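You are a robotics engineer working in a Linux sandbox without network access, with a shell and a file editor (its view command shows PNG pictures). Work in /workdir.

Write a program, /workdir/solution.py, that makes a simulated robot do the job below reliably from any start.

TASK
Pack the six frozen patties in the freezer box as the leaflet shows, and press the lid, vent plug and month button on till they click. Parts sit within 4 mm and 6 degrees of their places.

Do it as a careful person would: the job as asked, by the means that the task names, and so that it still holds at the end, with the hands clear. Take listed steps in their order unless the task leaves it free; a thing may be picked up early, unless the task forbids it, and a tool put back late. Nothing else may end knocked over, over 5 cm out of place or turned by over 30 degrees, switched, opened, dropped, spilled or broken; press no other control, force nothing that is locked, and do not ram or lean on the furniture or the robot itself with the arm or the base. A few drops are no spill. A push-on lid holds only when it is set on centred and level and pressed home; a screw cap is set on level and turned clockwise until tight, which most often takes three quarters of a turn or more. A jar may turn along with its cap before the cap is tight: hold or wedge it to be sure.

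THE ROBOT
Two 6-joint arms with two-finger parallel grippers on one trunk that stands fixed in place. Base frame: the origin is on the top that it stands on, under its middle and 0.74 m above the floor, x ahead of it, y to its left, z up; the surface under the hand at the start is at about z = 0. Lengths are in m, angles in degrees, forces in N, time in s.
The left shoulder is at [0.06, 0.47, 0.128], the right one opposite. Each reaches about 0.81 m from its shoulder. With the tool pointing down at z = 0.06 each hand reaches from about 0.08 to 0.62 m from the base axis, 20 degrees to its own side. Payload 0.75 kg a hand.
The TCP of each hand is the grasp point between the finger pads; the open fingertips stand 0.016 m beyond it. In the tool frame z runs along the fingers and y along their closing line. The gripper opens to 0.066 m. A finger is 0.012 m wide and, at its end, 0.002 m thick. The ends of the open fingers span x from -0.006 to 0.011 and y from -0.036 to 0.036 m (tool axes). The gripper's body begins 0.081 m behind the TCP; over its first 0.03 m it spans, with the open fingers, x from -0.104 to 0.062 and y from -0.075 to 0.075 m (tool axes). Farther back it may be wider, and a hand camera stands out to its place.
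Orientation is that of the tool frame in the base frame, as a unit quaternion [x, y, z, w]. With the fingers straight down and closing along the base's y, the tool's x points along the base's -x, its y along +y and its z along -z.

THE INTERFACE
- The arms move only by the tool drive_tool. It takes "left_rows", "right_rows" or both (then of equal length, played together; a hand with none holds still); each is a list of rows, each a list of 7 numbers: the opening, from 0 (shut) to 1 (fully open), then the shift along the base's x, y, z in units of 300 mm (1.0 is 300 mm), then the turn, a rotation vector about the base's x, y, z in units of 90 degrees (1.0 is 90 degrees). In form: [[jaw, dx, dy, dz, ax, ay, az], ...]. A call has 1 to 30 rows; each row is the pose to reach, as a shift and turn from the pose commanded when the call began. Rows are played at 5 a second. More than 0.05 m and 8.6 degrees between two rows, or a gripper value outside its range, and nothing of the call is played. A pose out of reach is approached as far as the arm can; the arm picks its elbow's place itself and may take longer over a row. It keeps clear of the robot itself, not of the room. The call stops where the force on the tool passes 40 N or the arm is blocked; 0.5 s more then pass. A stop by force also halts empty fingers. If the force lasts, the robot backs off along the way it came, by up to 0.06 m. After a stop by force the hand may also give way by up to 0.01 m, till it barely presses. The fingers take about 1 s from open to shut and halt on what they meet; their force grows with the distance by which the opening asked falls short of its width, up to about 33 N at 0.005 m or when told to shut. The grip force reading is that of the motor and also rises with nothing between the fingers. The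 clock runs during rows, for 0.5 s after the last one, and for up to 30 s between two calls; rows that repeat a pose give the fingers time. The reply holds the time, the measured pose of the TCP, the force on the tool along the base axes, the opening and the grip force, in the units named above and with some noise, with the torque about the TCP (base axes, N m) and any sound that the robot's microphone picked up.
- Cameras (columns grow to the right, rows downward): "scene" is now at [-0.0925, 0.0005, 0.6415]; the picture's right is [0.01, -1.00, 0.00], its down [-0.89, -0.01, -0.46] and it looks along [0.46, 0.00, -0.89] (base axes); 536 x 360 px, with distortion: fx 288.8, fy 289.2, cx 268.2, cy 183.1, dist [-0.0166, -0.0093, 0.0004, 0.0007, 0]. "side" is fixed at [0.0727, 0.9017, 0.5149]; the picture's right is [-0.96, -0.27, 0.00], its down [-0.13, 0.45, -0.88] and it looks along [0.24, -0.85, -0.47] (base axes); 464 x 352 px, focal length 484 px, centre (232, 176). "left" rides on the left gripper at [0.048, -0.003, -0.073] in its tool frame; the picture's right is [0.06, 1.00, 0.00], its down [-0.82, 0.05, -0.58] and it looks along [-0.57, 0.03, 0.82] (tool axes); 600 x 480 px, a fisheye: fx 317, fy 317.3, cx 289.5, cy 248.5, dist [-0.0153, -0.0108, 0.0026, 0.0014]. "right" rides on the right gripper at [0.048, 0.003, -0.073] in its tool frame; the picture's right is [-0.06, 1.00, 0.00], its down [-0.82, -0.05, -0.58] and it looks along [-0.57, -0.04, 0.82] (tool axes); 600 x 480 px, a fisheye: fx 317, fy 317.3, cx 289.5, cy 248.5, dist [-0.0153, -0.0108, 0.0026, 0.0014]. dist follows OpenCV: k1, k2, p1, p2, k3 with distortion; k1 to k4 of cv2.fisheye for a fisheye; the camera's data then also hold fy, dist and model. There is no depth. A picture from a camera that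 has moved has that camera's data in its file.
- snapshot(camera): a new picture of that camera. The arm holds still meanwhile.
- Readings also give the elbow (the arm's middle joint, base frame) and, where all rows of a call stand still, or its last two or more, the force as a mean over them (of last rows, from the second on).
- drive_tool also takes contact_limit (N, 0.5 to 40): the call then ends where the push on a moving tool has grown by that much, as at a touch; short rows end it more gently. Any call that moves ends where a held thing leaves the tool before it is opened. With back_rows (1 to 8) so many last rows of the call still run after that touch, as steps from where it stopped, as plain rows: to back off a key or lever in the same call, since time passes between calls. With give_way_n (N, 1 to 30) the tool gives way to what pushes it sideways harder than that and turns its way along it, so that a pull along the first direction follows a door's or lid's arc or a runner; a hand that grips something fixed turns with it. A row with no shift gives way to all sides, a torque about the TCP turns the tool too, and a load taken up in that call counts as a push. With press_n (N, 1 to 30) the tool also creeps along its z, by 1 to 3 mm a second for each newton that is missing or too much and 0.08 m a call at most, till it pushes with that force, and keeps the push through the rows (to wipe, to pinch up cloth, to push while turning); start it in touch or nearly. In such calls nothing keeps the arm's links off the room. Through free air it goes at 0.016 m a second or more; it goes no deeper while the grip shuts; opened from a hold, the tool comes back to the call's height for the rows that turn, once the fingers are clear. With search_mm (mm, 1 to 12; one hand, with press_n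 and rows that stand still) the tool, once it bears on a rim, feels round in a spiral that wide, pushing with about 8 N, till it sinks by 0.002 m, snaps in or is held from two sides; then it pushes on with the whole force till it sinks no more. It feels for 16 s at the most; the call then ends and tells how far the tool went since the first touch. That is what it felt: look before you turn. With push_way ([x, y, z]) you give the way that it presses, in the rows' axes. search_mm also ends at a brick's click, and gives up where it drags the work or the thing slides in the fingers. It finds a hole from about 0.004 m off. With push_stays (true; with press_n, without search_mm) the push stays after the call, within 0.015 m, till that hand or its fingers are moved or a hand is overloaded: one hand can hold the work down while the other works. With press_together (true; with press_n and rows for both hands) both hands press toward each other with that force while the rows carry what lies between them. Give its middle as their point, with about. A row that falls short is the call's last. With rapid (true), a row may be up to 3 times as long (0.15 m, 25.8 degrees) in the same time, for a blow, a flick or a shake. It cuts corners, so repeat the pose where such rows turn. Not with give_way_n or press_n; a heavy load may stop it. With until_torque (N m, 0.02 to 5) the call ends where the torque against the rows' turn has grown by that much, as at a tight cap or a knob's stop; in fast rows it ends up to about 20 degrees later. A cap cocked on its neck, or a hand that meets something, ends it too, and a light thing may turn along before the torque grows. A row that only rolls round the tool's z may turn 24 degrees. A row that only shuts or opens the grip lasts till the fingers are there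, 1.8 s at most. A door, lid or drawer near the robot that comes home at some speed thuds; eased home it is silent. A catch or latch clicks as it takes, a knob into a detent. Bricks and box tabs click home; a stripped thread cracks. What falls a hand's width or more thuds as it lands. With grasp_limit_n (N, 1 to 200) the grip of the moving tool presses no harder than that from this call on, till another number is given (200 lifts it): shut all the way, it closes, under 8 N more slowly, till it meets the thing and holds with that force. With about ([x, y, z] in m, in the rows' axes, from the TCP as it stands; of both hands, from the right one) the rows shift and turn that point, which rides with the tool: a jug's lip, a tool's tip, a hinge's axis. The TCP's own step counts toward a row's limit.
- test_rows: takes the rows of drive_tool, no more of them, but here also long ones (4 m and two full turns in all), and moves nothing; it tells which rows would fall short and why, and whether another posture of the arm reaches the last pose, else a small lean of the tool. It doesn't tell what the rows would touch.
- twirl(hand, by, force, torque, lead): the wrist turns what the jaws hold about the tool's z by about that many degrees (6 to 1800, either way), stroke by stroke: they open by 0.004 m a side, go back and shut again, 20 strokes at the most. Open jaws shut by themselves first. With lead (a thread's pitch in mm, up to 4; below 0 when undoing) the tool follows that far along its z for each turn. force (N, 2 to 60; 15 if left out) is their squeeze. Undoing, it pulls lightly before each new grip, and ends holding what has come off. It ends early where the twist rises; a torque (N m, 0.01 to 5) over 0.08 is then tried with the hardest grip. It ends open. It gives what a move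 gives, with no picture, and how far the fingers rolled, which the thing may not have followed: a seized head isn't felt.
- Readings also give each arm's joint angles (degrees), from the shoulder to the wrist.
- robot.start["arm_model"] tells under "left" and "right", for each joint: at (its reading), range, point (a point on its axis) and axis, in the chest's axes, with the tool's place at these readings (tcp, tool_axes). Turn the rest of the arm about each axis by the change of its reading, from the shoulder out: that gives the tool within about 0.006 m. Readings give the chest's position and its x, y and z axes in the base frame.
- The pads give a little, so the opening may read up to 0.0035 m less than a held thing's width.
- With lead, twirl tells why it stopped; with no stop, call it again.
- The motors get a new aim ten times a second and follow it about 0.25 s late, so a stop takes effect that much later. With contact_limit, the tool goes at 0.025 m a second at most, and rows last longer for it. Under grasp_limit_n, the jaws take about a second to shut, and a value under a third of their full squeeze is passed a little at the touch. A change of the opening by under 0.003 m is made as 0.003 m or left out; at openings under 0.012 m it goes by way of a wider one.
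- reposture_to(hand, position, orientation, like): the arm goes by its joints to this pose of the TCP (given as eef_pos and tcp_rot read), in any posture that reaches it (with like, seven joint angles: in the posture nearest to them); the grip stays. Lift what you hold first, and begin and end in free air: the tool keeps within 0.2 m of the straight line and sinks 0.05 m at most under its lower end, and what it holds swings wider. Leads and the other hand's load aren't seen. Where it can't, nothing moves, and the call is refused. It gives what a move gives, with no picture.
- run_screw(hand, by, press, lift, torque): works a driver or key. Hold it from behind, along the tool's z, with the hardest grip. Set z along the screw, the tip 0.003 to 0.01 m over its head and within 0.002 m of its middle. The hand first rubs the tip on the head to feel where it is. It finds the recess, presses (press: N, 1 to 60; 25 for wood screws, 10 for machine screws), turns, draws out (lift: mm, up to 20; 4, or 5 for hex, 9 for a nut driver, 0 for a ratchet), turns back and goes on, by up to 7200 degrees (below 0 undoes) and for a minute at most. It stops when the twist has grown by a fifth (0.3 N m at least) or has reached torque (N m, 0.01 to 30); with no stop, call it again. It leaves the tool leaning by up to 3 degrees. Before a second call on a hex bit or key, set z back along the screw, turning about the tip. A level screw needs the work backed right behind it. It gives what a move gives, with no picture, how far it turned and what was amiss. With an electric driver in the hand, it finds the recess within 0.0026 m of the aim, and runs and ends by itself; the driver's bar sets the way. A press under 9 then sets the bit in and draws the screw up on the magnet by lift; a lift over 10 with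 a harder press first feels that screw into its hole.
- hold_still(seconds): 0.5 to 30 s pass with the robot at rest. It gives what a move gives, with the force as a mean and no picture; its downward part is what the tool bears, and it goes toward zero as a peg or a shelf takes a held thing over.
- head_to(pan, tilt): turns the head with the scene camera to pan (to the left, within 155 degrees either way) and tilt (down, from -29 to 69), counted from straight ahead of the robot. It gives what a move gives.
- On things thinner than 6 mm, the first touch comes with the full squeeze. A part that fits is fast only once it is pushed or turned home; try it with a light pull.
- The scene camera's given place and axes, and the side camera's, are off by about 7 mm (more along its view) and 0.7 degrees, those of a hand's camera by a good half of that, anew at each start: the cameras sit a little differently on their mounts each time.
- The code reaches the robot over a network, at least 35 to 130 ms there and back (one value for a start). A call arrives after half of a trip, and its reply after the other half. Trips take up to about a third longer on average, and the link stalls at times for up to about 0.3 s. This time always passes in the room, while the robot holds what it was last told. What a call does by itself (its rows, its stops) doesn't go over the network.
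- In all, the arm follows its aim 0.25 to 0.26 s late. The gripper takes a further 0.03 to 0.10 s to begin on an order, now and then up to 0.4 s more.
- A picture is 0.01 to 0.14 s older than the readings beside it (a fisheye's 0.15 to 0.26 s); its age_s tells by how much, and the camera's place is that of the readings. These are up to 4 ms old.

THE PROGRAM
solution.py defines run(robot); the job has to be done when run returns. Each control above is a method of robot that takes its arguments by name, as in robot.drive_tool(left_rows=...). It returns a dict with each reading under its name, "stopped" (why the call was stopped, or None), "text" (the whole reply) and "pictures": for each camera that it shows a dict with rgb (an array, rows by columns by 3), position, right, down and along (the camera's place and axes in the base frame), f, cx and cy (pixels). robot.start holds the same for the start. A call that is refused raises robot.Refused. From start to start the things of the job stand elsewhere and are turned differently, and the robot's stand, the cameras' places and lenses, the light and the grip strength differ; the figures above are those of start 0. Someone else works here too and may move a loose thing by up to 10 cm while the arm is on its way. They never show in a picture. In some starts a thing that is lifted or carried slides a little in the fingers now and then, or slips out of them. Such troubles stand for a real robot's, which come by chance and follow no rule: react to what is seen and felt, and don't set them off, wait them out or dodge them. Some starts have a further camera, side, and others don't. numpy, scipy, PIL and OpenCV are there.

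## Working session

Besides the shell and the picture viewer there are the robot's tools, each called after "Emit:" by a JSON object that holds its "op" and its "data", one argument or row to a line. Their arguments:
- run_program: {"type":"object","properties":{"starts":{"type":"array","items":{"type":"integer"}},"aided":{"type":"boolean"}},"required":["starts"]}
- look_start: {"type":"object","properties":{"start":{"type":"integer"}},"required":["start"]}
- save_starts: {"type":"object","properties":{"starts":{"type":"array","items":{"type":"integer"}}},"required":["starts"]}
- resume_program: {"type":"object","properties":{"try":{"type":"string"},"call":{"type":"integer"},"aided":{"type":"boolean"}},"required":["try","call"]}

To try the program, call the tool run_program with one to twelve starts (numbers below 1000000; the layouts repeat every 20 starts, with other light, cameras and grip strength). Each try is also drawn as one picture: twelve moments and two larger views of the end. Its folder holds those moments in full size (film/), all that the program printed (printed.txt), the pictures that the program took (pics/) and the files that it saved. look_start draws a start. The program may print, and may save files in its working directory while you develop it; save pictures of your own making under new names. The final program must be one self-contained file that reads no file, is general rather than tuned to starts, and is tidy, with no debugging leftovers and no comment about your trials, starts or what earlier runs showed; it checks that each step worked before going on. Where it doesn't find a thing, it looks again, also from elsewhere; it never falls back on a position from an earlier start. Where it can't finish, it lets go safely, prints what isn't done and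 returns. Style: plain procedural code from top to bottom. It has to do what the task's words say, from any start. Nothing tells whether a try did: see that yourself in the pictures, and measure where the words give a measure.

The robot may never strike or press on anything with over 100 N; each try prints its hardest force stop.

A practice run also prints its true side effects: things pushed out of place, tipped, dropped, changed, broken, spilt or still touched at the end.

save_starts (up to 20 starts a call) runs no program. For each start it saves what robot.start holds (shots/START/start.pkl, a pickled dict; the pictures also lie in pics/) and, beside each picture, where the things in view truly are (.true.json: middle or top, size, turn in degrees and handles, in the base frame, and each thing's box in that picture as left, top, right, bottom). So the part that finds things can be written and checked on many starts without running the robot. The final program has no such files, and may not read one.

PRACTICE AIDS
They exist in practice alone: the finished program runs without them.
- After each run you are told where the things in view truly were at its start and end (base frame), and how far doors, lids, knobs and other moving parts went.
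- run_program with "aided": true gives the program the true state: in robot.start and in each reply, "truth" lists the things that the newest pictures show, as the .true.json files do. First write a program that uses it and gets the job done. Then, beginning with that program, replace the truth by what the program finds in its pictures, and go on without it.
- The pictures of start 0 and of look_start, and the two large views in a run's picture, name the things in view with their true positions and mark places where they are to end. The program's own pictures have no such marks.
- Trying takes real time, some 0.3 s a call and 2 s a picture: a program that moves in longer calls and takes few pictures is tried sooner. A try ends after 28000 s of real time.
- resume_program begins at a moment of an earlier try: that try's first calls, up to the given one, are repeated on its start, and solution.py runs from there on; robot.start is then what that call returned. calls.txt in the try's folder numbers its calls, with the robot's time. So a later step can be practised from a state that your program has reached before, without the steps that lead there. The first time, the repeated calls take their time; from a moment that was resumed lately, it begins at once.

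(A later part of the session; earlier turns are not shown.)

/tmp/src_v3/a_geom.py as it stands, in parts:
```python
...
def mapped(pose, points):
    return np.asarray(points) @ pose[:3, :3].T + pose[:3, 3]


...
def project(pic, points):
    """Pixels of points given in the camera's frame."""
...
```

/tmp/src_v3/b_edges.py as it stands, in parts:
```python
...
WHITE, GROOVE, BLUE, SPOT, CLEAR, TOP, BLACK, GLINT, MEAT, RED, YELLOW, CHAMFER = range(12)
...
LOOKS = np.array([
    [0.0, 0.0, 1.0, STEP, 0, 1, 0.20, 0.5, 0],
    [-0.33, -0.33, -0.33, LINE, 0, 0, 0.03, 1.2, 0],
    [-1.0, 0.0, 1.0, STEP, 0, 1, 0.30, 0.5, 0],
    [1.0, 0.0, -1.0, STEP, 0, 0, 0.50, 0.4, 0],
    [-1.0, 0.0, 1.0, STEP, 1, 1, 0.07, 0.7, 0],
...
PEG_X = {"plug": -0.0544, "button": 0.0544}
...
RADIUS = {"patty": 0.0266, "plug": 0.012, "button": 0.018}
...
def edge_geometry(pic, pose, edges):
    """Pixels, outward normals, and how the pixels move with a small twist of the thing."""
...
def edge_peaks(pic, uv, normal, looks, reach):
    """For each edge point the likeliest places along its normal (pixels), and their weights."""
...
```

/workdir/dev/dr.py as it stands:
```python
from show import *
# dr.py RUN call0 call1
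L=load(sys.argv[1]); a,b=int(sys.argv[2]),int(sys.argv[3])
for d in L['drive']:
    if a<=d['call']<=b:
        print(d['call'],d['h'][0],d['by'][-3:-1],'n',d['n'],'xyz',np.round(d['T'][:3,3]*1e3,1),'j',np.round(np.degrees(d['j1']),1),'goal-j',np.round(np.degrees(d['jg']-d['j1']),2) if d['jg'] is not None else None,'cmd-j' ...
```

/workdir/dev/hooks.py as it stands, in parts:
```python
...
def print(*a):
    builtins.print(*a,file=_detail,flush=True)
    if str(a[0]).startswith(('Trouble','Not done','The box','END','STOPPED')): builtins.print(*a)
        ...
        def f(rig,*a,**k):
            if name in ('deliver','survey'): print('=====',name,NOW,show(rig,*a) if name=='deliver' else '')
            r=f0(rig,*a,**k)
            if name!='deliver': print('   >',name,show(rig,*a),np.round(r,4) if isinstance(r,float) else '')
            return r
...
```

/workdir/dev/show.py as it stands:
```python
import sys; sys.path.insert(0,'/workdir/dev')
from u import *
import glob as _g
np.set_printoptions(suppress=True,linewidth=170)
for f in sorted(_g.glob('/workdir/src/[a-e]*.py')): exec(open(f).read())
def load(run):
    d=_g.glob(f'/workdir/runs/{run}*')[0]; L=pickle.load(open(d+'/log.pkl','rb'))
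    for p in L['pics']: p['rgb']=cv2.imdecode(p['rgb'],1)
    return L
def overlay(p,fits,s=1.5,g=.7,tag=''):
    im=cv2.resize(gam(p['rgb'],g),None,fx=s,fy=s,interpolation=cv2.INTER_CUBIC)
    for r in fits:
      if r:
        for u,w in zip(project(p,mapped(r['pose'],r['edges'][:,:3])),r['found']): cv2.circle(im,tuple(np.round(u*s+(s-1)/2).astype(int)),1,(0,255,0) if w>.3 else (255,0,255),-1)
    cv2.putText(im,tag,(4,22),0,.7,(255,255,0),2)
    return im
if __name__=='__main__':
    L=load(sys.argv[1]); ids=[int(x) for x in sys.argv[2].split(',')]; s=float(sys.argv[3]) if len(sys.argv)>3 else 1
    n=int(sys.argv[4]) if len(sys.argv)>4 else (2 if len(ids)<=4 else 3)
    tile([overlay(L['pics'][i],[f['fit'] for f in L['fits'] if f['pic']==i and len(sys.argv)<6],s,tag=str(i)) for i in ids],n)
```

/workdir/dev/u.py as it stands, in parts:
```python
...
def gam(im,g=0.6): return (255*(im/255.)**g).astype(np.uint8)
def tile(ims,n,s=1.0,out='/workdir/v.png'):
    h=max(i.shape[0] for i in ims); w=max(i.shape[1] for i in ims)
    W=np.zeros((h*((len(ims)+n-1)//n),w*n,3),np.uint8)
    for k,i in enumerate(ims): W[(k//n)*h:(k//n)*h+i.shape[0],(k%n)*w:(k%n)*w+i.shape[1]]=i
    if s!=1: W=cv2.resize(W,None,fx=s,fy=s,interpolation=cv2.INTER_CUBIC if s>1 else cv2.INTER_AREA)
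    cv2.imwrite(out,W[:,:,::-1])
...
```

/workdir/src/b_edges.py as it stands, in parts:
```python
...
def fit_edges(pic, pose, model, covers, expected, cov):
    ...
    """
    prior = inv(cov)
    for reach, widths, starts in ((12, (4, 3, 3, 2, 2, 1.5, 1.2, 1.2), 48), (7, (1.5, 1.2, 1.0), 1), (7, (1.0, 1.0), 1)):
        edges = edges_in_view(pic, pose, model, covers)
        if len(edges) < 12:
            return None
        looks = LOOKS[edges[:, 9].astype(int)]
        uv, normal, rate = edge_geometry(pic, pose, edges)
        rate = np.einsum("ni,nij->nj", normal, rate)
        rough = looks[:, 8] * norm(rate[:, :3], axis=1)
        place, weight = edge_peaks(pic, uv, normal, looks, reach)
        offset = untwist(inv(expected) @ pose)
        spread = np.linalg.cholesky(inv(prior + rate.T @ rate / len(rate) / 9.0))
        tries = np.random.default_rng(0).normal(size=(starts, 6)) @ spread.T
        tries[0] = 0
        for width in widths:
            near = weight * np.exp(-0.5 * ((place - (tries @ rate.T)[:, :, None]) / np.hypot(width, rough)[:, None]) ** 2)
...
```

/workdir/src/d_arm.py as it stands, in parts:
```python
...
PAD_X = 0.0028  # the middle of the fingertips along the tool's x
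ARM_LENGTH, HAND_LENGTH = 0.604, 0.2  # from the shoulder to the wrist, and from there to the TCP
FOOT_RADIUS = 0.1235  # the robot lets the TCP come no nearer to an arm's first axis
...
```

View /workdir/v.png

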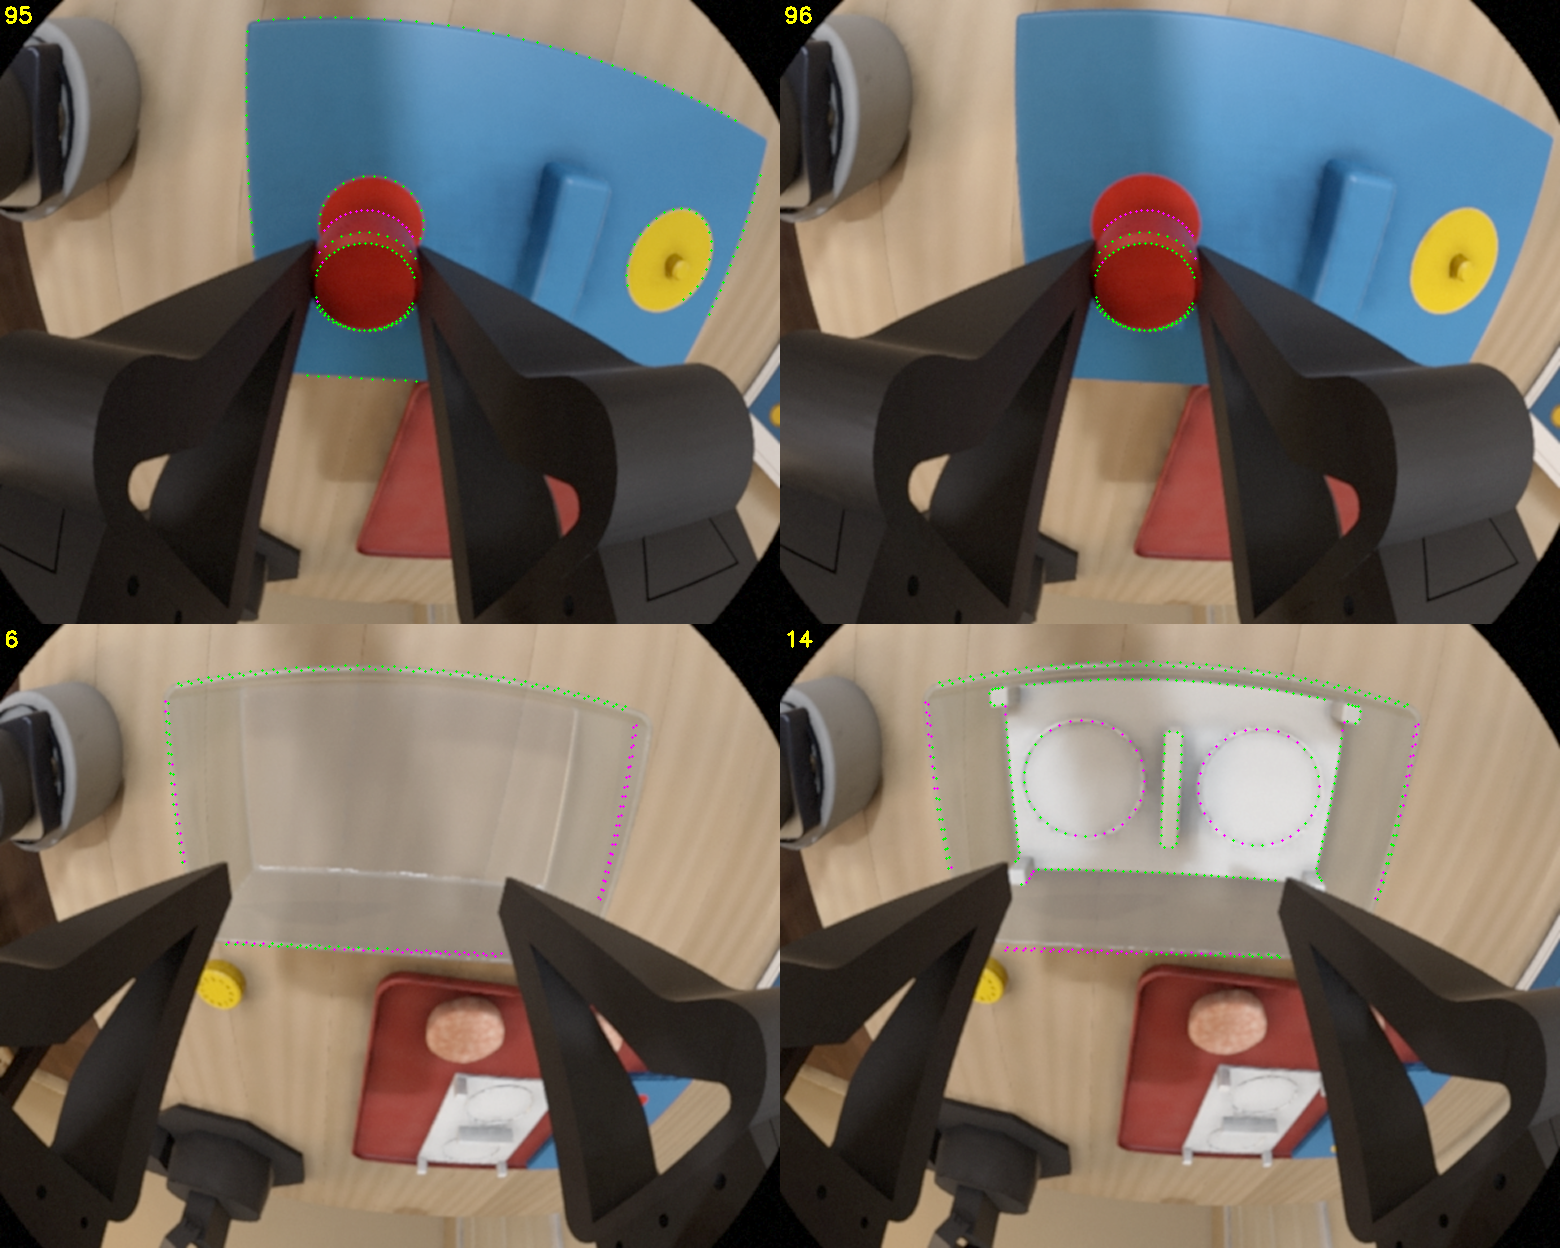

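```bash
cd /workdir/dev && python3 - <<'E'
from show import *
L=load('022_start132')
print([(i,p.get('call')) for i,p in enumerate(L['pics'])][93:120])
E
python3 dr.py 022_start132 628 686 | cut -c1-200
```

```text
[(93, 620), (94, 625), (95, 627), (96, 630), (97, 641), (98, 643), (99, 647), (100, 660), (101, 662), (102, 664), (103, 689), (104, 692), (105, 697), (106, 699), (107, 702), (108, 711), (109, 716), (110, 718), (111, 720), (112, 732), (113, 734), (114, 736), (115, 750), (116, 752), (117, 754), (118, 774), (119, 807)]
628 l ['move', 'drive'] n 4 xyz [176.5 -23.6 112.5] j [78.1 32.4 65.1 -1.9 83.1 -6.7] goal-j [-0.02  0.16 -0.39 -0.13  0.06  0.36] cmd-j [ 0.07  0.98 -0.02 -0.24 -0.08  0.21] F [-1.  6.  2.]
629 l ['move', 'drive'] n 4 xyz [177.8 -25.4 114.4] j [78.1 32.6 64.4 -2.1 83.4 -6.3] goal-j [ 0.01 -0.06  0.36  0.04 -0.22 -0.1 ] cmd-j [-0.11  0.76 -0.01 -0.07 -0.08  0.05] F [-3. 13. -2.]
631 l ['move', 'drive'] n 4 xyz [177.7 -24.5 106.1] j [78.1 32.6 66.  -2.1 81.7 -6.2] goal-j [ 0.02  0.14 -0.58  0.05  0.6  -0.18] cmd-j [ 0.01  0.96 -0.21  0.16  0.46 -0.33] F [ 1. -4.  3.]
632 l ['move', 'drive'] n 4 xyz [177.2 -24.3 105. ] j [78.1 32.7 66.  -2.1 81.7 -6.3] goal-j [-0.03  0.23  0.07  0.05 -0.31 -0.04] cmd-j [ 0.13  1.05  0.44  0.16 -0.44 -0.19] F [-1.  7.  1.]
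633 l ['move', 'drive'] n 4 xyz [177.3 -25.  103.9] j [78.1 32.7 66.2 -2.1 81.3 -6.4] goal-j [-0.03  0.26  0.12  0.03 -0.15  0.05] cmd-j [-0.11  1.08  0.48  0.14 -0.29 -0.1 ] F [ 1. -6.  5.]
634 l ['move', 'drive'] n 5 xyz [177.1 -24.6 102.1] j [78.1 32.8 66.5 -2.1 81.  -6.2] goal-j [-0.04  0.4   0.31  0.04 -0.56 -0.14] cmd-j [-0.2   1.22  0.68  0.15 -0.7   0.01] F [-0.  0. 11.]
635 l ['move', 'drive'] n 4 xyz [177.1 -24.7 102.1] j [78.1 32.7 66.5 -2.1 81.  -6.2] goal-j [-0.04  0.32  0.06  0.03 -0.19 -0.14] cmd-j [-0.2   1.14  0.43  0.14 -0.33 -0.29] F [-0.  2. 11.]
636 l ['move', 'drive'] n 5 xyz [179.5 -24.5 106.6] j [77.8 32.8 65.6 -1.9 82.  -6.4] goal-j [ 0.33 -0.31 -0.15 -0.17  0.32  0.18] cmd-j [ 0.13 -1.13 -0.52 -0.03  0.46 -0.11] F [ 0.  1. -7.]
637 l ['move', 'drive'] n 5 xyz [177.9 -25.4 119. ] j [78.  32.8 63.2 -2.  84.7 -6.4] goal-j [ 0.09 -0.72  0.1  -0.06  0.17  0.2 ] cmd-j [ 0.25 -1.54 -0.27 -0.17  0.31  0.35] F [  1.   0. -10.]
638 l ['move', 'drive'] n 5 xyz [177.5 -24.5 122.5] j [78.  32.7 62.6 -2.  85.7 -6.4] goal-j [-0.02 -0.14 -0.65  0.    0.45 -0.  ] cmd-j [ 0.14 -0.98 -1.01 -0.16  0.59  0.31] F [  2.  -3. -10.]
639 l ['move', 'drive'] n 4 xyz [176.2 -28.  147.1] j [78.3 32.4 58.5 -2.  89.2 -6.2] goal-j [-0.25  0.03  1.31  0.02 -0.75 -0.26] cmd-j [-0.3  -0.79  0.94 -0.11 -0.61 -0.02] F [ 0.  0. -5.]
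640 l ['move', 'drive'] n 4 xyz [175.8 -24.7 139.6] j [78.3 31.8 61.  -2.2 87.6 -6.4] goal-j [-0.22  0.26 -0.49  0.12  0.37  0.01] cmd-j [-0.38 -0.56 -0.12  0.01  0.23 -0.14] F [  3. -17.   2.]
642 l ['move', 'drive'] n 4 xyz [163.8 -27.5 120.6] j [79.6 32.4 63.5 -1.9 84.7 -5.4] goal-j [-0.4  -0.03  0.07 -0.18 -0.17  0.41] cmd-j [-0.24  0.78  0.45 -0.07 -0.31  0.56] F [-1. -2.  3.]
644 l ['move', 'drive'] n 4 xyz [169.5 -26.4 113.2] j [79.  32.8 64.3 -2.2 83.8 -4.9] goal-j [ 0.15 -0.01 -0.03  0.11 -0.24 -0.05] cmd-j [-0.01  0.81  0.34  0.   -0.39  0.1 ] F [-1. -1.  4.]
645 l ['move', 'drive'] n 4 xyz [167.2 -29.  111.6] j [79.3 32.9 64.4 -2.2 83.1 -4.9] goal-j [-0.13 -0.15 -0.08  0.05  0.44 -0.07] cmd-j [ 0.03  0.58  0.04  0.16  0.3  -0.22] F [ 1. -4.  2.]
646 l ['move', 'drive'] n 4 xyz [168.3 -27.1 112.7] j [79.1 32.9 64.2 -2.  83.8 -5.1] goal-j [ 0.08 -0.14  0.1  -0.1  -0.27  0.15] cmd-j [-0.08 -0.8  -0.27  0.01 -0.13 -0.  ] F [ 1. -5. -3.]
648 l ['move', 'drive'] n 4 xyz [167.4 -27.5 108.8] j [79.3 32.8 65.1 -2.2 82.7 -4.9] goal-j [-0.07  0.11 -0.1   0.05 -0.   -0.05] cmd-j [ 0.09 -0.34  0.27 -0.06 -0.14  0.1 ] F [  3. -13.   2.]
649 l ['move', 'drive'] n 4 xyz [168.3 -28.9 109.4] j [79.2 32.8 65.  -2.1 82.3 -4.9] goal-j [ 0.01  0.13 -0.02 -0.    0.34 -0.05] cmd-j [-0.15  0.7  -0.39  0.11  0.2  -0.2 ] F [-1.  6.  1.]
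650 l ['move', 'drive'] n 4 xyz [169.2 -28.1 109.2] j [79.1 32.9 64.9 -2.1 82.6 -5. ] goal-j [0.12 0.06 0.07 0.01 0.07 0.05] cmd-j [ 0.04  0.88 -0.3   0.08  0.21 -0.1 ] F [-0.  7. -0.]
651 l ['move', 'drive'] n 4 xyz [167.7 -26.1 107.5] j [79.2 33.  65.  -2.1 83.1 -5. ] goal-j [ 0.01 -0.06 -0.06  0.01 -0.43  0.01] cmd-j [ 0.17  0.76  0.24  0.12 -0.29  0.16] F [0. 0. 3.]
652 l ['move', 'drive'] n 4 xyz [167.7 -28.3 107.1] j [79.2 33.  65.  -2.  82.5 -4.9] goal-j [ 0.   -0.1  -0.05 -0.11  0.18 -0.05] cmd-j [ 0.16  0.21 -0.27 -0.    0.04  0.1 ] F [-1.  3. -1.]
653 l ['move', 'drive'] n 4 xyz [167.8 -27.5 102.9] j [79.3 33.  65.9 -2.3 81.6 -4.8] goal-j [-0.09  0.11 -0.25  0.19  0.21 -0.18] cmd-j [ 0.07  0.86  0.12  0.08  0.07 -0.33] F [-1.  4.  2.]
654 l ['move', 'drive'] n 4 xyz [167.8 -27.5 102.9] j [79.3 33.  65.9 -2.3 81.6 -4.8] goal-j [-0.09  0.25  0.26  0.19 -0.45 -0.18] cmd-j [-0.25  1.07  0.63  0.3  -0.59 -0.33] F [-0.  0.  7.]
655 l ['move', 'drive'] n 4 xyz [167.8 -27.5 102.9] j [79.3 33.  65.9 -2.3 81.6 -4.8] goal-j [-0.09  0.25  0.26  0.19 -0.45 -0.18] cmd-j [-0.25  1.07  0.63  0.3  -0.59 -0.33] F [-2.  8.  6.]
656 l ['move', 'drive'] n 5 xyz [168.2 -29.2 110.7] j [79.1 32.9 64.6 -1.9 82.8 -5.1] goal-j [ 0.17 -0.18  0.28 -0.42  0.18  0.32] cmd-j [-0.08 -1.   -0.09 -0.12  0.32 -0.  ] F [ 1. -7. -4.]
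657 l ['move', 'drive'] n 5 xyz [167.7 -27.7 124.2] j [79.4 32.6 62.5 -2.5 85.6 -4.7] goal-j [-0.09 -0.24  0.2   0.2  -0.17 -0.13] cmd-j [ 0.07 -1.06 -0.16  0.09 -0.03  0.02] F [-0. -0. -6.]
658 l ['move', 'drive'] n 4 xyz [167.5 -28.4 139.1] j [79.4 32.6 59.7 -2.5 88.5 -4.7] goal-j [-0.04 -0.22  0.15  0.    0.    0.01] cmd-j [ 0.12 -1.04 -0.21 -0.1   0.14 -0.07] F [ 0. -2. -5.]
659 l ['move', 'drive'] n 4 xyz [167.8 -27.5 138.9] j [79.3 32.3 60.2 -2.4 88.2 -4.8] goal-j [-0.12 -0.05 -0.19  0.29  0.11 -0.17] cmd-j [-0.28 -0.87  0.18  0.4  -0.03 -0.32] F [  4. -17.   2.]
661 l ['move', 'drive'] n 4 xyz [167.9 -27.1 121.1] j [79.2 32.2 63.8 -2.3 84.4 -4.8] goal-j [-0.05  0.47 -0.6   0.17  0.39 -0.18] cmd-j [-0.21  1.29 -0.23  0.28  0.25 -0.35] F [ 0. -2.  4.]
663 l ['move', 'drive'] n 4 xyz [167.8 -28.  113.8] j [79.2 32.7 64.4 -2.3 83.5 -4.8] goal-j [-0.06  0.25 -0.27  0.13  0.17 -0.09] cmd-j [-0.22  1.06  0.1   0.26  0.03 -0.3 ] F [-0.  3.  1.]
665 l ['move', 'drive'] n 4 xyz [167.9 -28.3 108.3] j [79.3 33.3 64.4 -2.3 83.3 -4.8] goal-j [-0.09 -0.21  0.39  0.18 -0.49 -0.11] cmd-j [-0.25  0.61  0.76  0.3  -0.63 -0.32] F [ 0. -2.  4.]
666 l ['move', 'drive'] n 4 xyz [168.2 -29.7 106.1] j [79.2 33.3 64.8 -2.2 82.4 -4.8] goal-j [-0.05 -0.07  0.59  0.1  -0.33 -0.1 ] cmd-j [-0.21  0.25  0.96  0.23 -0.47 -0.31] F [ 1. -5.  2.]
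667 l ['move', 'drive'] n 4 xyz [167.9 -28.3 102.3] j [79.2 33.2 65.7 -2.2 81.7 -4.8] goal-j [-0.04  0.1  -0.04  0.05 -0.01 -0.1 ] cmd-j [-0.2   0.37  0.33  0.18 -0.15 -0.31] F [  1. -10.   8.]
668 l ['move', 'drive'] n 4 xyz [167.9 -28.2 102.3] j [79.2 33.  66.1 -2.2 81.3 -4.8] goal-j [-0.05  0.42 -0.1   0.09  0.   -0.11] cmd-j [-0.21  1.24  0.27  0.22 -0.14 -0.32] F [-0. -0. 11.]
669 l ['move', 'drive'] n 4 xyz [168.  -29.9 102.4] j [79.2 33.1 65.9 -2.2 81.  -4.8] goal-j [-0.05  0.33  0.08  0.04  0.29 -0.11] cmd-j [-0.21  1.15 -0.29  0.16  0.18 -0.32] F [-1.  1. 12.]
670 l ['move', 'drive'] n 5 xyz [170.4 -30.2 106.3] j [78.9 33.2 64.9 -2.1 82.  -4.9] goal-j [ 0.3  -0.41 -0.08 -0.11  0.36  0.13] cmd-j [ 0.08 -1.23 -0.45  0.05  0.5  -0.19] F [  3. -13.  -3.]
671 l ['move', 'drive'] n 5 xyz [167.4 -28.9 116.7] j [79.3 33.2 63.  -2.2 84.8 -4.5] goal-j [-0.05 -0.76 -0.32  0.03  0.09 -0.33] cmd-j [ 0.11 -1.58 -0.69 -0.08  0.23 -0.18] F [ 1. -1. -9.]
672 l ['move', 'drive'] n 5 xyz [165.2 -30.5 129.2] j [79.6 32.6 61.5 -2.2 86.1 -4.5] goal-j [-0.29  0.37  0.23  0.03  0.07  0.  ] cmd-j [-0.13 -0.46 -0.14 -0.07  0.21  0.11] F [ 0. -2. -5.]
673 l ['move', 'drive'] n 4 xyz [167.3 -29.1 142.5] j [79.3 32.6 59.  -2.3 89.2 -4.4] goal-j [-0.05  0.14  0.24  0.1  -0.19 -0.13] cmd-j [-0.21  0.49 -0.13  0.21 -0.06 -0.09] F [-2. 10. -3.]
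674 l ['move', 'drive'] n 17 xyz [110.2 275.2 150.1] j [ 77.3 -28.9 132.7  -2.1  75.9  -2.6] goal-j [ 0.15  1.48  0.98 -0.01 -1.4   0.07] cmd-j [-0.01  0.66  1.35  0.1  -1.27  0.22] F [ 1. -7.  1.]
675 l ['move', 'drive'] n 8 xyz [108.6 276.5  47.3] j [ 77.8 -16.9 145.6  -2.4  53.   -2.1] goal-j [-0.37 -0.69 -0.09  0.2  -0.19 -0.35] cmd-j [-0.21  0.12  0.28  0.09 -0.33 -0.2 ] F [-1. -1.  3.]
676 l ['move', 'drive'] n 5 xyz [110.9 274.9  40.3] j [ 77.3 -16.1 146.6  -2.4  50.1  -2.6] goal-j [ 0.16  0.08 -0.13  0.2   0.19  0.14] cmd-j [-0.    0.9   0.24  0.31  0.05 -0.01] F [-1. -0.  3.]
677 l ['move', 'drive'] n 5 xyz [109.3 275.4  33.2] j [ 77.3 -14.7 147.1  -1.9  48.5  -2.9] goal-j [ 0.1  -0.06 -0.04 -0.29 -0.16  0.45] cmd-j [ 0.26  0.76  0.33 -0.17 -0.3   0.6 ] F [-0.  0.  4.]
678 l ['move', 'drive'] n 4 xyz [110.6 273.6  27.1] j [ 77.5 -13.5 147.6  -2.4  46.4  -2.2] goal-j [-0.03 -0.01  0.13  0.22  0.05 -0.24] cmd-j [ 0.13  0.81  0.5   0.11 -0.09 -0.09] F [ 1. -1.  4.]
679 l ['move', 'drive'] n 5 xyz [110.4 274.5  20.3] j [ 77.1 -12.3 148.3  -2.   44.6  -2.6] goal-j [ 0.3   0.06 -0.01 -0.25  0.04  0.19] cmd-j [ 0.22  0.88  0.36 -0.14 -0.1   0.04] F [ 0. -1.  8.]
680 l ['f', 'release'] n 0 xyz [110.4 274.8  20.1] j [ 77.1 -12.3 148.3  -2.   44.6  -2.6] goal-j None cmd-j [ 0.23  0.81  0.33  0.12 -0.13 -0.15] F [ 0. -1.  4.]
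681 l ['move', 'drive'] n 5 xyz [110.8 274.   30.9] j [ 77.1 -14.6 147.7  -2.1  46.9  -2.4] goal-j [-0.03  0.8  -0.01  0.14 -0.12 -0.21] cmd-j [ 0.2  -0.02 -0.38  0.26  0.02 -0.35] F [ 0. -0. -7.]
682 l ['move', 'drive'] n 6 xyz [110.6 274.2  44.5] j [ 77.1 -16.8 146.1  -2.   51.1  -2.6] goal-j [ 0.02 -0.05 -0.09  0.03  0.39  0.  ] cmd-j [-0.01 -0.87 -0.46  0.14  0.53 -0.15] F [-0.  0. -7.]
683 l ['move', 'drive'] n 8 xyz [110.1 275.2 104.6] j [ 77.2 -24.7 138.9  -2.   66.5  -2.1] goal-j [-0.07  0.02 -0.1   0.03  0.04 -0.51] cmd-j [ 0.04 -0.81 -0.47  0.14  0.19 -0.63] F [ 0. -2. -6.]
684 l ['move', 'drive'] n 5 xyz [110.  274.2 113. ] j [ 77.3 -25.4 137.7  -2.   68.3  -2.1] goal-j [-0.11 -0.06  0.14  0.02  0.05  0.04] cmd-j [-0.07 -0.88 -0.23  0.15  0.19 -0.3 ] F [ 2. -1. -5.]
685 l ['move', 'drive'] n 6 xyz [110.9 275.7 129.1] j [ 76.9 -26.7 135.3  -2.   72.3  -2.1] goal-j [ 0.26 -0.15  0.01  0.   -0.11  0.01] cmd-j [ 0.1  -0.97 -0.36  0.14  0.03  0.05] F [ 0. -1. -5.]
686 l ['move', 'drive'] n 4 xyz [110.1 275.2 140. ] j [ 77.1 -27.4 133.6  -1.9  74.7  -2.3] goal-j [ 0.08 -0.15  0.11 -0.08 -0.18  0.23] cmd-j [ 0.24 -0.97 -0.26  0.06 -0.04  0.34] F [ 1. -2. -6.]
```

```bash
cd /workdir/dev && python3 - <<'E'
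from show import *
L=load('022_start132')
ims=[]
for i,kind in ((95,'button'),(90,'plug'),(90,'button'),(105,'button'),(118,'plug'),(126,'button')):
    p=L['pics'][i]; f=[f for f in L['fits'] if f['pic']==i and f['what']=='lid'][0]['fit']
    c=project(p,mapped(f['pose'],[PEG_X[kind],0,0.004])); s=6; x0,y0=int(c[0])-45,int(c[1])-45
    im=cv2.resize(gam(p['rgb'],.8)[max(y0,0):y0+90,max(x0,0):x0+90],None,fx=s,fy=s,interpolation=cv2.INTER_CUBIC)
    for z in np.arange(0,0.0125,0.002):
        u=(project(p,mapped(f['pose'],[PEG_X[kind],0,z]))-[max(x0,0),max(y0,0)])*s+(s-1)/2
        cv2.circle(im,tuple(np.round(u).astype(int)),2,(0,255,0),-1)
    ims.append(cv2.resize(im,(540,540)))
tile(ims,3)
E
ls ../runs/022_start132; grep -h -A1 "held plug\|held button" ../runs/022_*/detail.txt | grep lower | cut -c1-100
```

```text
calls.txt
detail.txt
film
film.png
log.pkl
pics
printed.txt
solution.py
   > lower z 0.1005 miss [ 0.4  0.4 -1.2  0.5  0.   0.1] F [-0.4 -3.7 15.5] 0.0012
   > lower z 0.1004 miss [ 0.6  0.1  0.   0.2 -0.1 -0.1] F [ 7.  19.   1.6] -0.0
   > lower z 0.0991 miss [-0.9  1.4 -3.3  0.5  0.3 -0. ] F [ 0.5  0.  10. ] 0.0033
   > lower z 0.0998 miss [-0.4 -0.5 -3.   0.1  0.2 -0. ] F [-0.8  3.4  8.1] 0.003
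   > lower z 0.0985 miss [ 0.2 -0.3 -1.  -0.3  0.1 -0.1] F [0.3 0.4 4.8] 0.001
   > lower z 0.1002 miss [-0.1 -0.4 -3.8  0.2  0.2 -0.1] F [-0.7  2.2  8.3] 0.0038
   > lower z 0.0995 miss [-0.  -0.4 -4.5  0.3  0.1 -0.1] F [ 0.1 -0.5  8. ] 0.0045
   > lower z 0.0994 miss [-0.2  0.  -2.1  0.2  0.2 -0. ] F [ 0.4 -0.2  9.1] 0.0021
   > lower z 0.0967 miss [-0.3  0.7 -2.1  0.4  0.  -0. ] F [-1.1  0.6  7. ] 0.0021
   > lower z 0.0996 miss [ 0.2 -0.1 -2.3 -0.1 -0.   0. ] F [-0.2 -2.6  6.9] 0.0023
   > lower z 0.1001 miss [-0.   0.5 -2.4  0.3  0.1  0.2] F [  3.  -11.1   9.4] 0.0024
   > lower z 0.0963 miss [-0.1  0.1 -1.1  0.2  0.1 -0.1] F [ 1.2 -5.9 11. ] 0.0011
   > lower z 0.1013 miss [-0.1  0.5 -0.7 -0.1  0.1  0.2] F [3.3 6.4 2.8] 0.0007
   > lower z 0.0985 miss [-0.3  0.4 -2.7  0.3  0.   0. ] F [-2.   5.6  6.4] 0.0027
   > lower z 0.1004 miss [-0.1 -0.4  0.4 -0.1 -0.1 -0. ] F [2.8 6.  0.9] -0.0004
   > lower z 0.1003 miss [ 0.1  0.6 -2.9  0.3  0.2  0.1] F [-0.4 -1.9  9.7] 0.0029
   > lower z 0.1004 miss [ 0.   0.2 -1.3  0.1 -0.   0.2] F [-0.1  1.5  3.8] 0.0013
   > lower z 0.1018 miss [-0.2  0.5 -2.3  0.3  0.   0.1] F [ 2.2 -3.2 10.1] 0.0023
   > lower z 0.1004 miss [ 0.2  0.  -1.3  0.2 -0.1  0. ] F [ 7.1 18.6  2.3] 0.0013
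   > lower z 0.0996 miss [-0.1  0.1 -2.   0.3 -0.1 -0.1] F [0.6 2.5 7.4] 0.002
   > lower z 0.1008 miss [ 0.6  0.6 -0.9 -0.1 -0.2 -0.2] F [2.  4.2 3. ] 0.0009
   > lower z 0.1006 miss [ 0.1  1.  -1.5  0.4  0.   0.4] F [ 0.3 -1.3  8. ] 0.0015
   > lower z 0.0962 miss [ 0.1  0.4 -2.1  0.4 -0.1  0. ] F [ 1.3 -4.9  6.9] 0.0021
   > lower z 0.1014 miss [-0.4  0.4 -1.2  0.   0.1  0. ] F [-2.8 -4.9  2. ] 0.0012
   > lower z 0.0989 miss [ 0.3 -0.2 -3.2  0.2  0.1 -0.1] F [-0.5  2.5 10.9] 0.0032
   > lower z 0.0993 miss [ 0.2 -0.3 -3.6  0.   0.2 -0.1] F [-2.2  8.   6.3] 0.0036
   > lower z 0.0991 miss [ 0.   1.5 -3.3  0.7  0.2 -0.1] F [-0.9  1.2 11.5] 0.0033
   > lower z 0.1000 miss [ 0.1 -0.2 -4.   0.1  0.   0.2] F [-0.4  1.2  8.6] 0.004
   > lower z 0.1000 miss [-0.1 -0.5 -3.7  0.1 -0.  -0.1] F [ 0.6 -3.4 11. ] 0.0037
   > lower z 0.1001 miss [ 0.3  1.2 -2.7  0.5 -0.   0. ] F [ 0.5 -7.1 12.3] 0.0027
   > lower z 0.1005 miss [-0.1 -1.5 -1.4 -0.4  0.1  0.1] F [2.8 7.6 8.6] 0.0014
```

View /workdir/v.png

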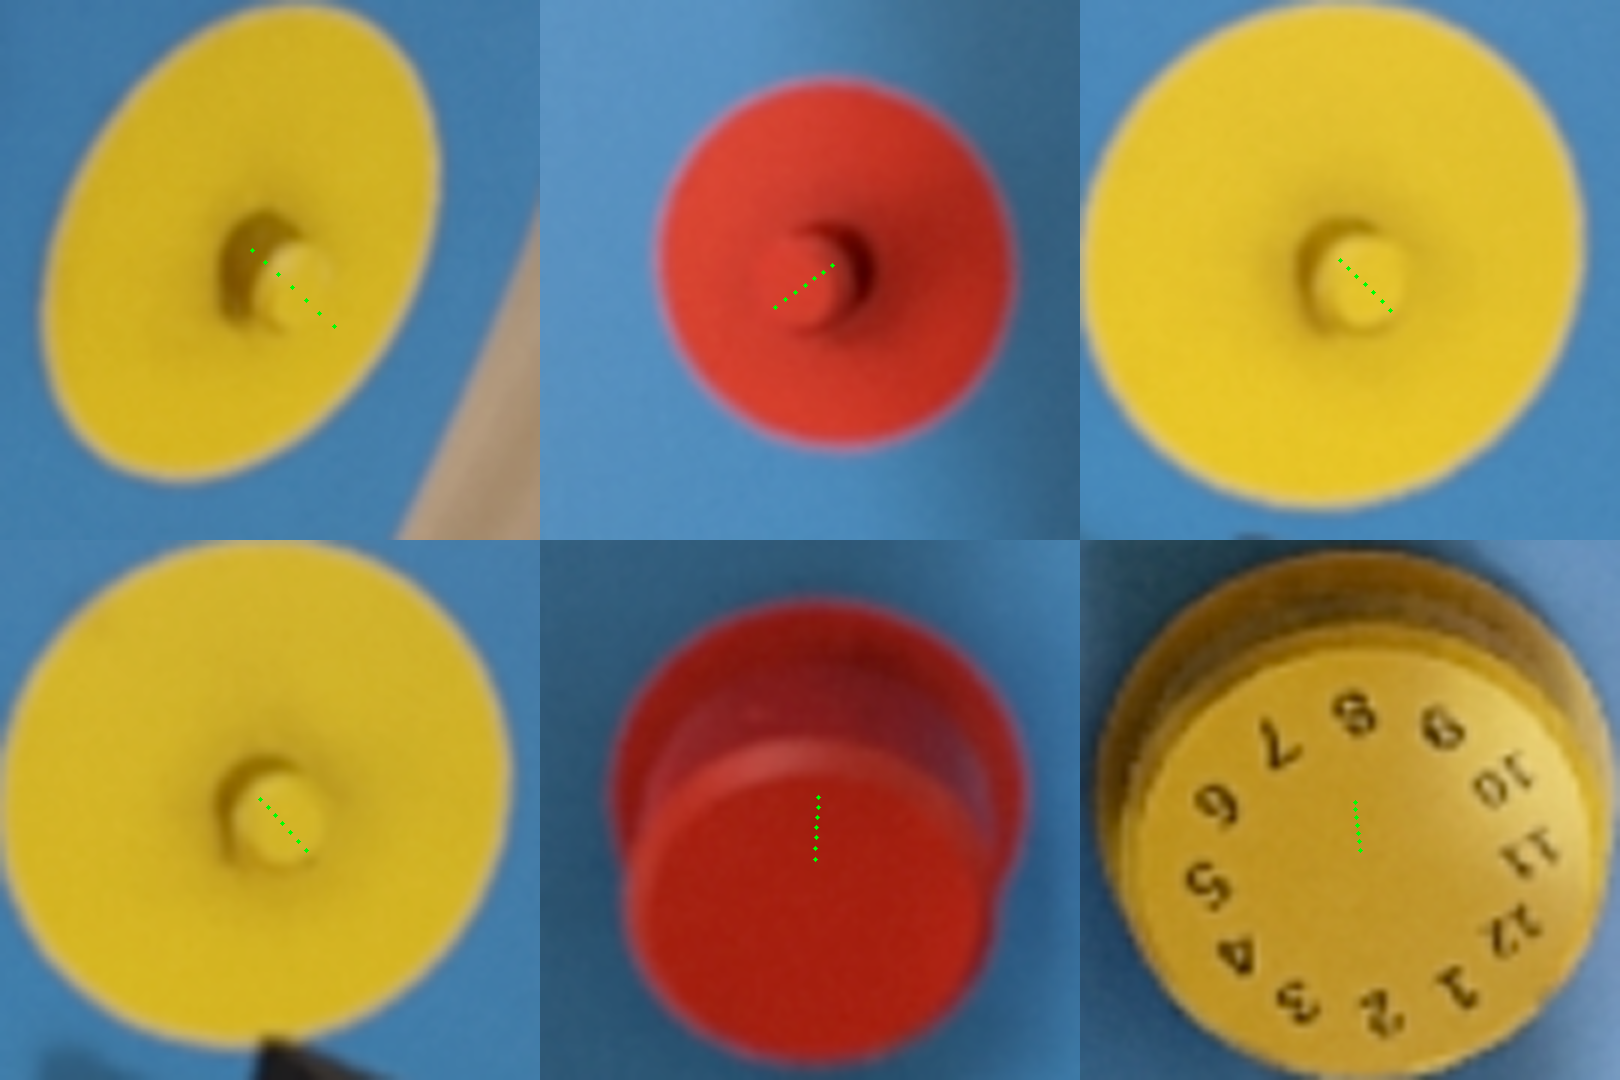

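```bash
cd /workdir/dev && python3 - <<'E'
import glob,re
for d in sorted(glob.glob('/workdir/runs/02[02]*')+glob.glob('/workdir/runs/019*')):
    t=open(d+'/detail.txt').read()
    for blk in t.split('===== deliver')[1:]:
        m=re.findall(r'held (plug|button) (\d\.\d\d) n\d+ at \[(.*?)\]',blk)
        if m:
            lo=re.findall(r'held \w+ .*\n   > lower z \S+ miss \[(.*?)\]',blk)
            off=re.findall(r'check_seat off \w+ \[(.*?)\]',blk)
            tr=re.findall(r'\] (?:plug|button) \d.*true .* z(\S+) y\S+ t(\d+)',blk)
            print(d[-3:],m[0][0][:4],' '.join('%s(%s,%s)'%(a[1],a[2].split()[0],a[2].split()[2]) for a in m[:4]),'| left',[l.split()[2] for l in lo],'off',[' '.join(o.split()[:2]) for o in off],tr[2:])
E
```

```text
112 plug 0.89(2.7,19.2) 0.80(3.,18.5) 0.77(3.1,18.4) 0.76(3.1,18.3) | left ['-2.4'] off ['-0. -2.2', '0.1 0.1'] [('0.078', '6'), ('0.077', '0')]
112 butt 0.88(2.7,21.5) 0.81(2.9,21.2) 0.80(3.,20.9) 0.80(3.,20.9) | left ['0.'] off ['-0.1 -0.1', '-0.1 -0.3'] [('0.079', '0'), ('0.077', '0')]
113 plug 0.87(1.2,21.) 0.71(-1.9,22.8) 0.75(-1.7,22.2) 0.67(-1.7,22.1) | left ['-0.2'] off ['0.4 -0.6', '0.1 0.1'] [('0.078', '11'), ('0.077', '0')]
113 butt 0.87(2.2,18.9) 0.81(2.5,18.4) 0.78(2.5,18.4) 0.80(2.5,18.4) | left ['-1.4'] off ['-0.7 -0.2', '-0.2 -0.2'] [('0.079', '0'), ('0.077', '0')]
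115 plug 0.92(3.6,20.6) 0.81(3.7,20.5) 0.78(3.9,20.3) 0.75(4.,20.2) | left ['-1.6'] off ['0.1 -1.9', '0. 0.'] [('0.079', '4'), ('0.077', '1')]
115 butt 0.86(2.,19.5) 0.79(2.2,19.4) 0.78(2.3,19.1) 0.81(2.3,19.) | left ['0.6'] off ['-0.2 -0.5', '-0.2 -0.3'] [('0.079', '0'), ('0.077', '0')]
116 plug 0.88(1.7,19.1) 0.79(1.8,18.9) 0.79(1.8,18.9) 0.79(1.9,18.7) | left ['-2.4'] off ['0.1 -2.', '0.9 -0.2'] [('0.079', '7'), ('0.077', '4')]
116 butt 0.83(1.8,20.9) 0.80(2.4,20.1) 0.80(2.7,19.7) 0.77(2.6,19.8) | left ['-0.7'] off [] []
116 butt 0.80(2.,20.9) 0.78(2.7,22.9) 0.77(2.8,22.8) 0.76(2.7,22.9) | left ['-3.3', '-3.6', '-0.5'] off ['-0.1 -0.3'] [('0.077', '0')]
123 plug 0.95(2.4,19.3) 0.84(2.4,19.2) 0.81(2.6,19.3) 0.76(2.3,19.5) | left ['-1.2'] off ['0.9 0.2'] [('0.08', '2')]
123 butt 0.92(2.6,19.8) 0.79(2.7,19.4) 0.79(2.7,19.4) 0.78(2.7,19.4) | left ['0.'] off ['-0. -0.3'] [('0.079', '0')]
124 plug 0.88(1.4,19.4) 0.76(1.8,18.6) 0.77(2.,18.3) 0.78(2.2,18.1) | left ['-3.3', '-3.'] off ['0.1 -3.4'] [('0.08', '6')]
124 butt 0.88(2.,18.5) 0.81(2.3,18.1) 0.77(2.5,17.6) 0.77(2.6,17.5) | left ['-1.'] off ['0.2 -0.2'] [('0.079', '0')]
125 plug 0.73(2.8,19.6) 0.63(2.7,20.5) 0.63(3.,20.5) 0.66(3.3,20.4) | left ['-3.8', '-4.5', '-2.1'] off ['0.2 -4.4'] [('0.079', '9')]
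125 plug 0.96(6.6,16.1) 0.95(7.,15.7) 0.85(6.9,15.7) 0.80(6.9,15.7) | left ['-2.1'] off ['-0.2 -1.6'] [('0.079', '11')]
125 butt 0.93(2.4,20.) 0.79(2.9,19.1) 0.79(3.1,18.6) 0.77(3.1,18.6) | left ['-2.3'] off ['0.1 -0.2'] [('0.079', '0')]
126 plug 0.89(1.9,21.) 0.67(2.2,20.3) 0.65(2.4,20.2) 0.64(2.5,20.1) | left ['-2.4'] off ['0. -4.5'] [('0.078', '10')]
126 plug 0.96(6.,16.1) 0.92(6.6,15.4) 0.84(6.7,15.3) 0.75(6.7,15.3) | left ['-1.1'] off ['-0.4 -3.6'] [('0.077', '16')]
126 butt 0.91(2.3,20.9) 0.79(2.6,20.4) 0.80(2.6,20.3) 0.78(2.6,20.3) | left ['-0.7'] off ['-0. -0.7'] [('0.079', '0')]
127 plug 0.85(2.1,18.3) 0.77(2.4,17.6) 0.79(2.4,17.6) 0.77(2.5,17.5) | left ['-2.7'] off ['0.4 -3.3'] [('0.079', '8')]
127 butt 0.91(0.4,19.7) 0.79(0.7,19.4) 0.79(0.6,19.4) 0.78(0.6,19.4) | left ['0.4'] off ['0. -0.2'] [('0.079', '0')]
128 plug 0.88(1.4,20.5) 0.79(1.9,19.8) 0.78(2.2,19.5) 0.79(2.3,19.3) | left ['-2.9'] off ['-0.1 -3.2'] [('0.077', '15')]
128 butt 0.94(2.5,20.4) 0.77(2.8,19.6) 0.77(3.1,19.3) 0.78(3.,19.4) | left ['-1.3'] off ['0. -0.1'] [('0.079', '0')]
129 plug 0.97(-1.1,22.1) 0.83(-1.1,22.6) 0.84(-1.,22.5) 0.91(-0.9,22.5) | left ['-2.3'] off ['0. 0.5'] [('0.081', '1')]
129 butt 0.95(1.9,19.6) 0.78(2.1,19.7) 0.77(2.1,19.5) 0.78(2.2,19.4) | left ['-1.3'] off ['-0.1 -0.1'] [('0.079', '0')]
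130 plug 0.92(2.7,19.1) 0.79(2.9,18.8) 0.77(2.8,18.8) 0.76(3.,18.6) | left ['-2.'] off ['0.5 -3.'] [('0.079', '7')]
130 butt 0.86(1.8,20.4) 0.79(2.1,19.9) 0.77(2.2,19.8) 0.78(2.2,19.8) | left ['-0.9'] off ['-0. -0.4'] [('0.079', '0')]
131 plug 0.86(2.4,20.6) 0.76(2.8,19.8) 0.75(3.,19.6) 0.75(3.,19.6) | left ['-1.5'] off ['0.2 -4.7'] [('0.078', '11')]
131 plug 0.77(8.1,14.2) 0.62(8.4,13.8) 0.76(7.,16.4) 0.78(8.1,15.2) | left ['-2.1'] off ['-0.7 -2.1'] [('0.079', '12')]
131 butt 0.77(1.4,21.2) 0.78(1.7,20.6) 0.77(1.8,20.4) 0.77(1.8,20.4) | left ['-1.2'] off ['-0.3 -0.5'] [('0.079', '0')]
132 plug 0.85(2.2,19.2) 0.73(2.7,18.5) 0.77(3.,18.) 0.79(3.1,17.9) | left ['-3.2', '-3.6', '-3.3'] off [] []
132 plug 0.87(2.9,20.5) 0.75(3.5,19.5) 0.75(3.9,19.1) 0.75(3.9,19.) | left ['-4.', '-3.7', '-2.7'] off ['0.2 -2.7'] [('0.08', '6')]
132 butt 0.97(2.,20.) 0.80(2.2,19.7) 0.79(2.2,19.6) 0.79(2.3,19.5) | left ['-1.4'] off ['-0.3 -0.4'] [('0.079', '0')]
```

```bash
cd /workdir/dev && cat > t11.py <<'E'
from show import *
import glob
# mean radial profiles across the cap's edges, in mm, for held caps
def classes(e,kind):
    r=np.hypot(e[:,0],e[:,1]); return np.where(r<RADIUS[kind]-0.001,0,np.where(e[:,9]==CHAMFER,1,np.where(e[:,2]>0.005,2,3)))
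S={}; ims=[]
for d in sorted(glob.glob('/workdir/runs/022*')):
    L=load(d.split('/')[-1])
    for kind in ('plug','button'):
        F=[f for f in L['fits'] if f['what']=='held '+kind and f['fit']]
        f=F[0]; p=L['pics'][f['pic']]; r=f['fit']; e=r['edges']
        uv,n,rate=edge_geometry(p,r['pose'],e); rate=np.einsum('ni,nij->nj',n,rate)
        place,w=edge_peaks(p,uv,n,LOOKS[e[:,9].astype(int)],3)
        c=classes(e,kind); T=p['mount']@r['pose']; ang=np.degrees(np.arctan2(*(e[:,:3]*[1,1,0]@T[:3,:3].T)[:,[1,0]].T))
        sec=np.digitize(abs(ang),[45,135])
        for k in range(4):
            for s in range(3):
                m=(c==k)&(sec==s)&(w[:,0]>0.3)
                if m.sum()>2: S.setdefault((kind,k,s),[]).append(np.median(place[m,0]/norm(rate[m,:3],axis=1))*1e3)
        if len(ims)<6:
            c0=project(p,mapped(r['pose'],[0,0,0.008])); x0,y0=int(c0[0])-75,int(c0[1])-75; s=4
            im=cv2.resize(gam(p['rgb'],.6)[y0:y0+150,x0:x0+150],None,fx=s,fy=s,interpolation=cv2.INTER_CUBIC)
            for u in uv[::2]: cv2.circle(im,tuple(np.round((u-[x0,y0])*s+(s-1)/2).astype(int)),1,(0,255,0),-1)
            ims.append(im)
for k in sorted(S): print(k[0],['top','shoulder','outline top','outline bottom'][k[1]],['near','side','far'][k[2]],len(S[k]),'%.2f +- %.2f'%(np.mean(S[k]),np.std(S[k])))
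tile(ims,3)
E
python3 t11.py
```

```text
button top near 10 0.01 +- 0.02
button top side 10 0.02 +- 0.04
button top far 10 0.02 +- 0.06
button shoulder near 10 0.01 +- 0.03
button shoulder side 10 -0.13 +- 0.07
button outline top side 10 -0.17 +- 0.17
button outline top far 10 -0.01 +- 0.05
button outline bottom near 10 -0.02 +- 0.04
button outline bottom side 10 -0.03 +- 0.04
plug top near 10 0.02 +- 0.03
plug top side 10 0.07 +- 0.09
plug top far 10 0.11 +- 0.08
plug shoulder near 9 0.01 +- 0.02
plug shoulder side 4 -0.08 +- 0.10
plug outline top near 1 0.02 +- 0.00
plug outline top side 9 -0.49 +- 0.22
plug outline top far 9 -0.11 +- 0.09
plug outline bottom near 9 -0.01 +- 0.04
plug outline bottom side 9 -0.09 +- 0.11
```

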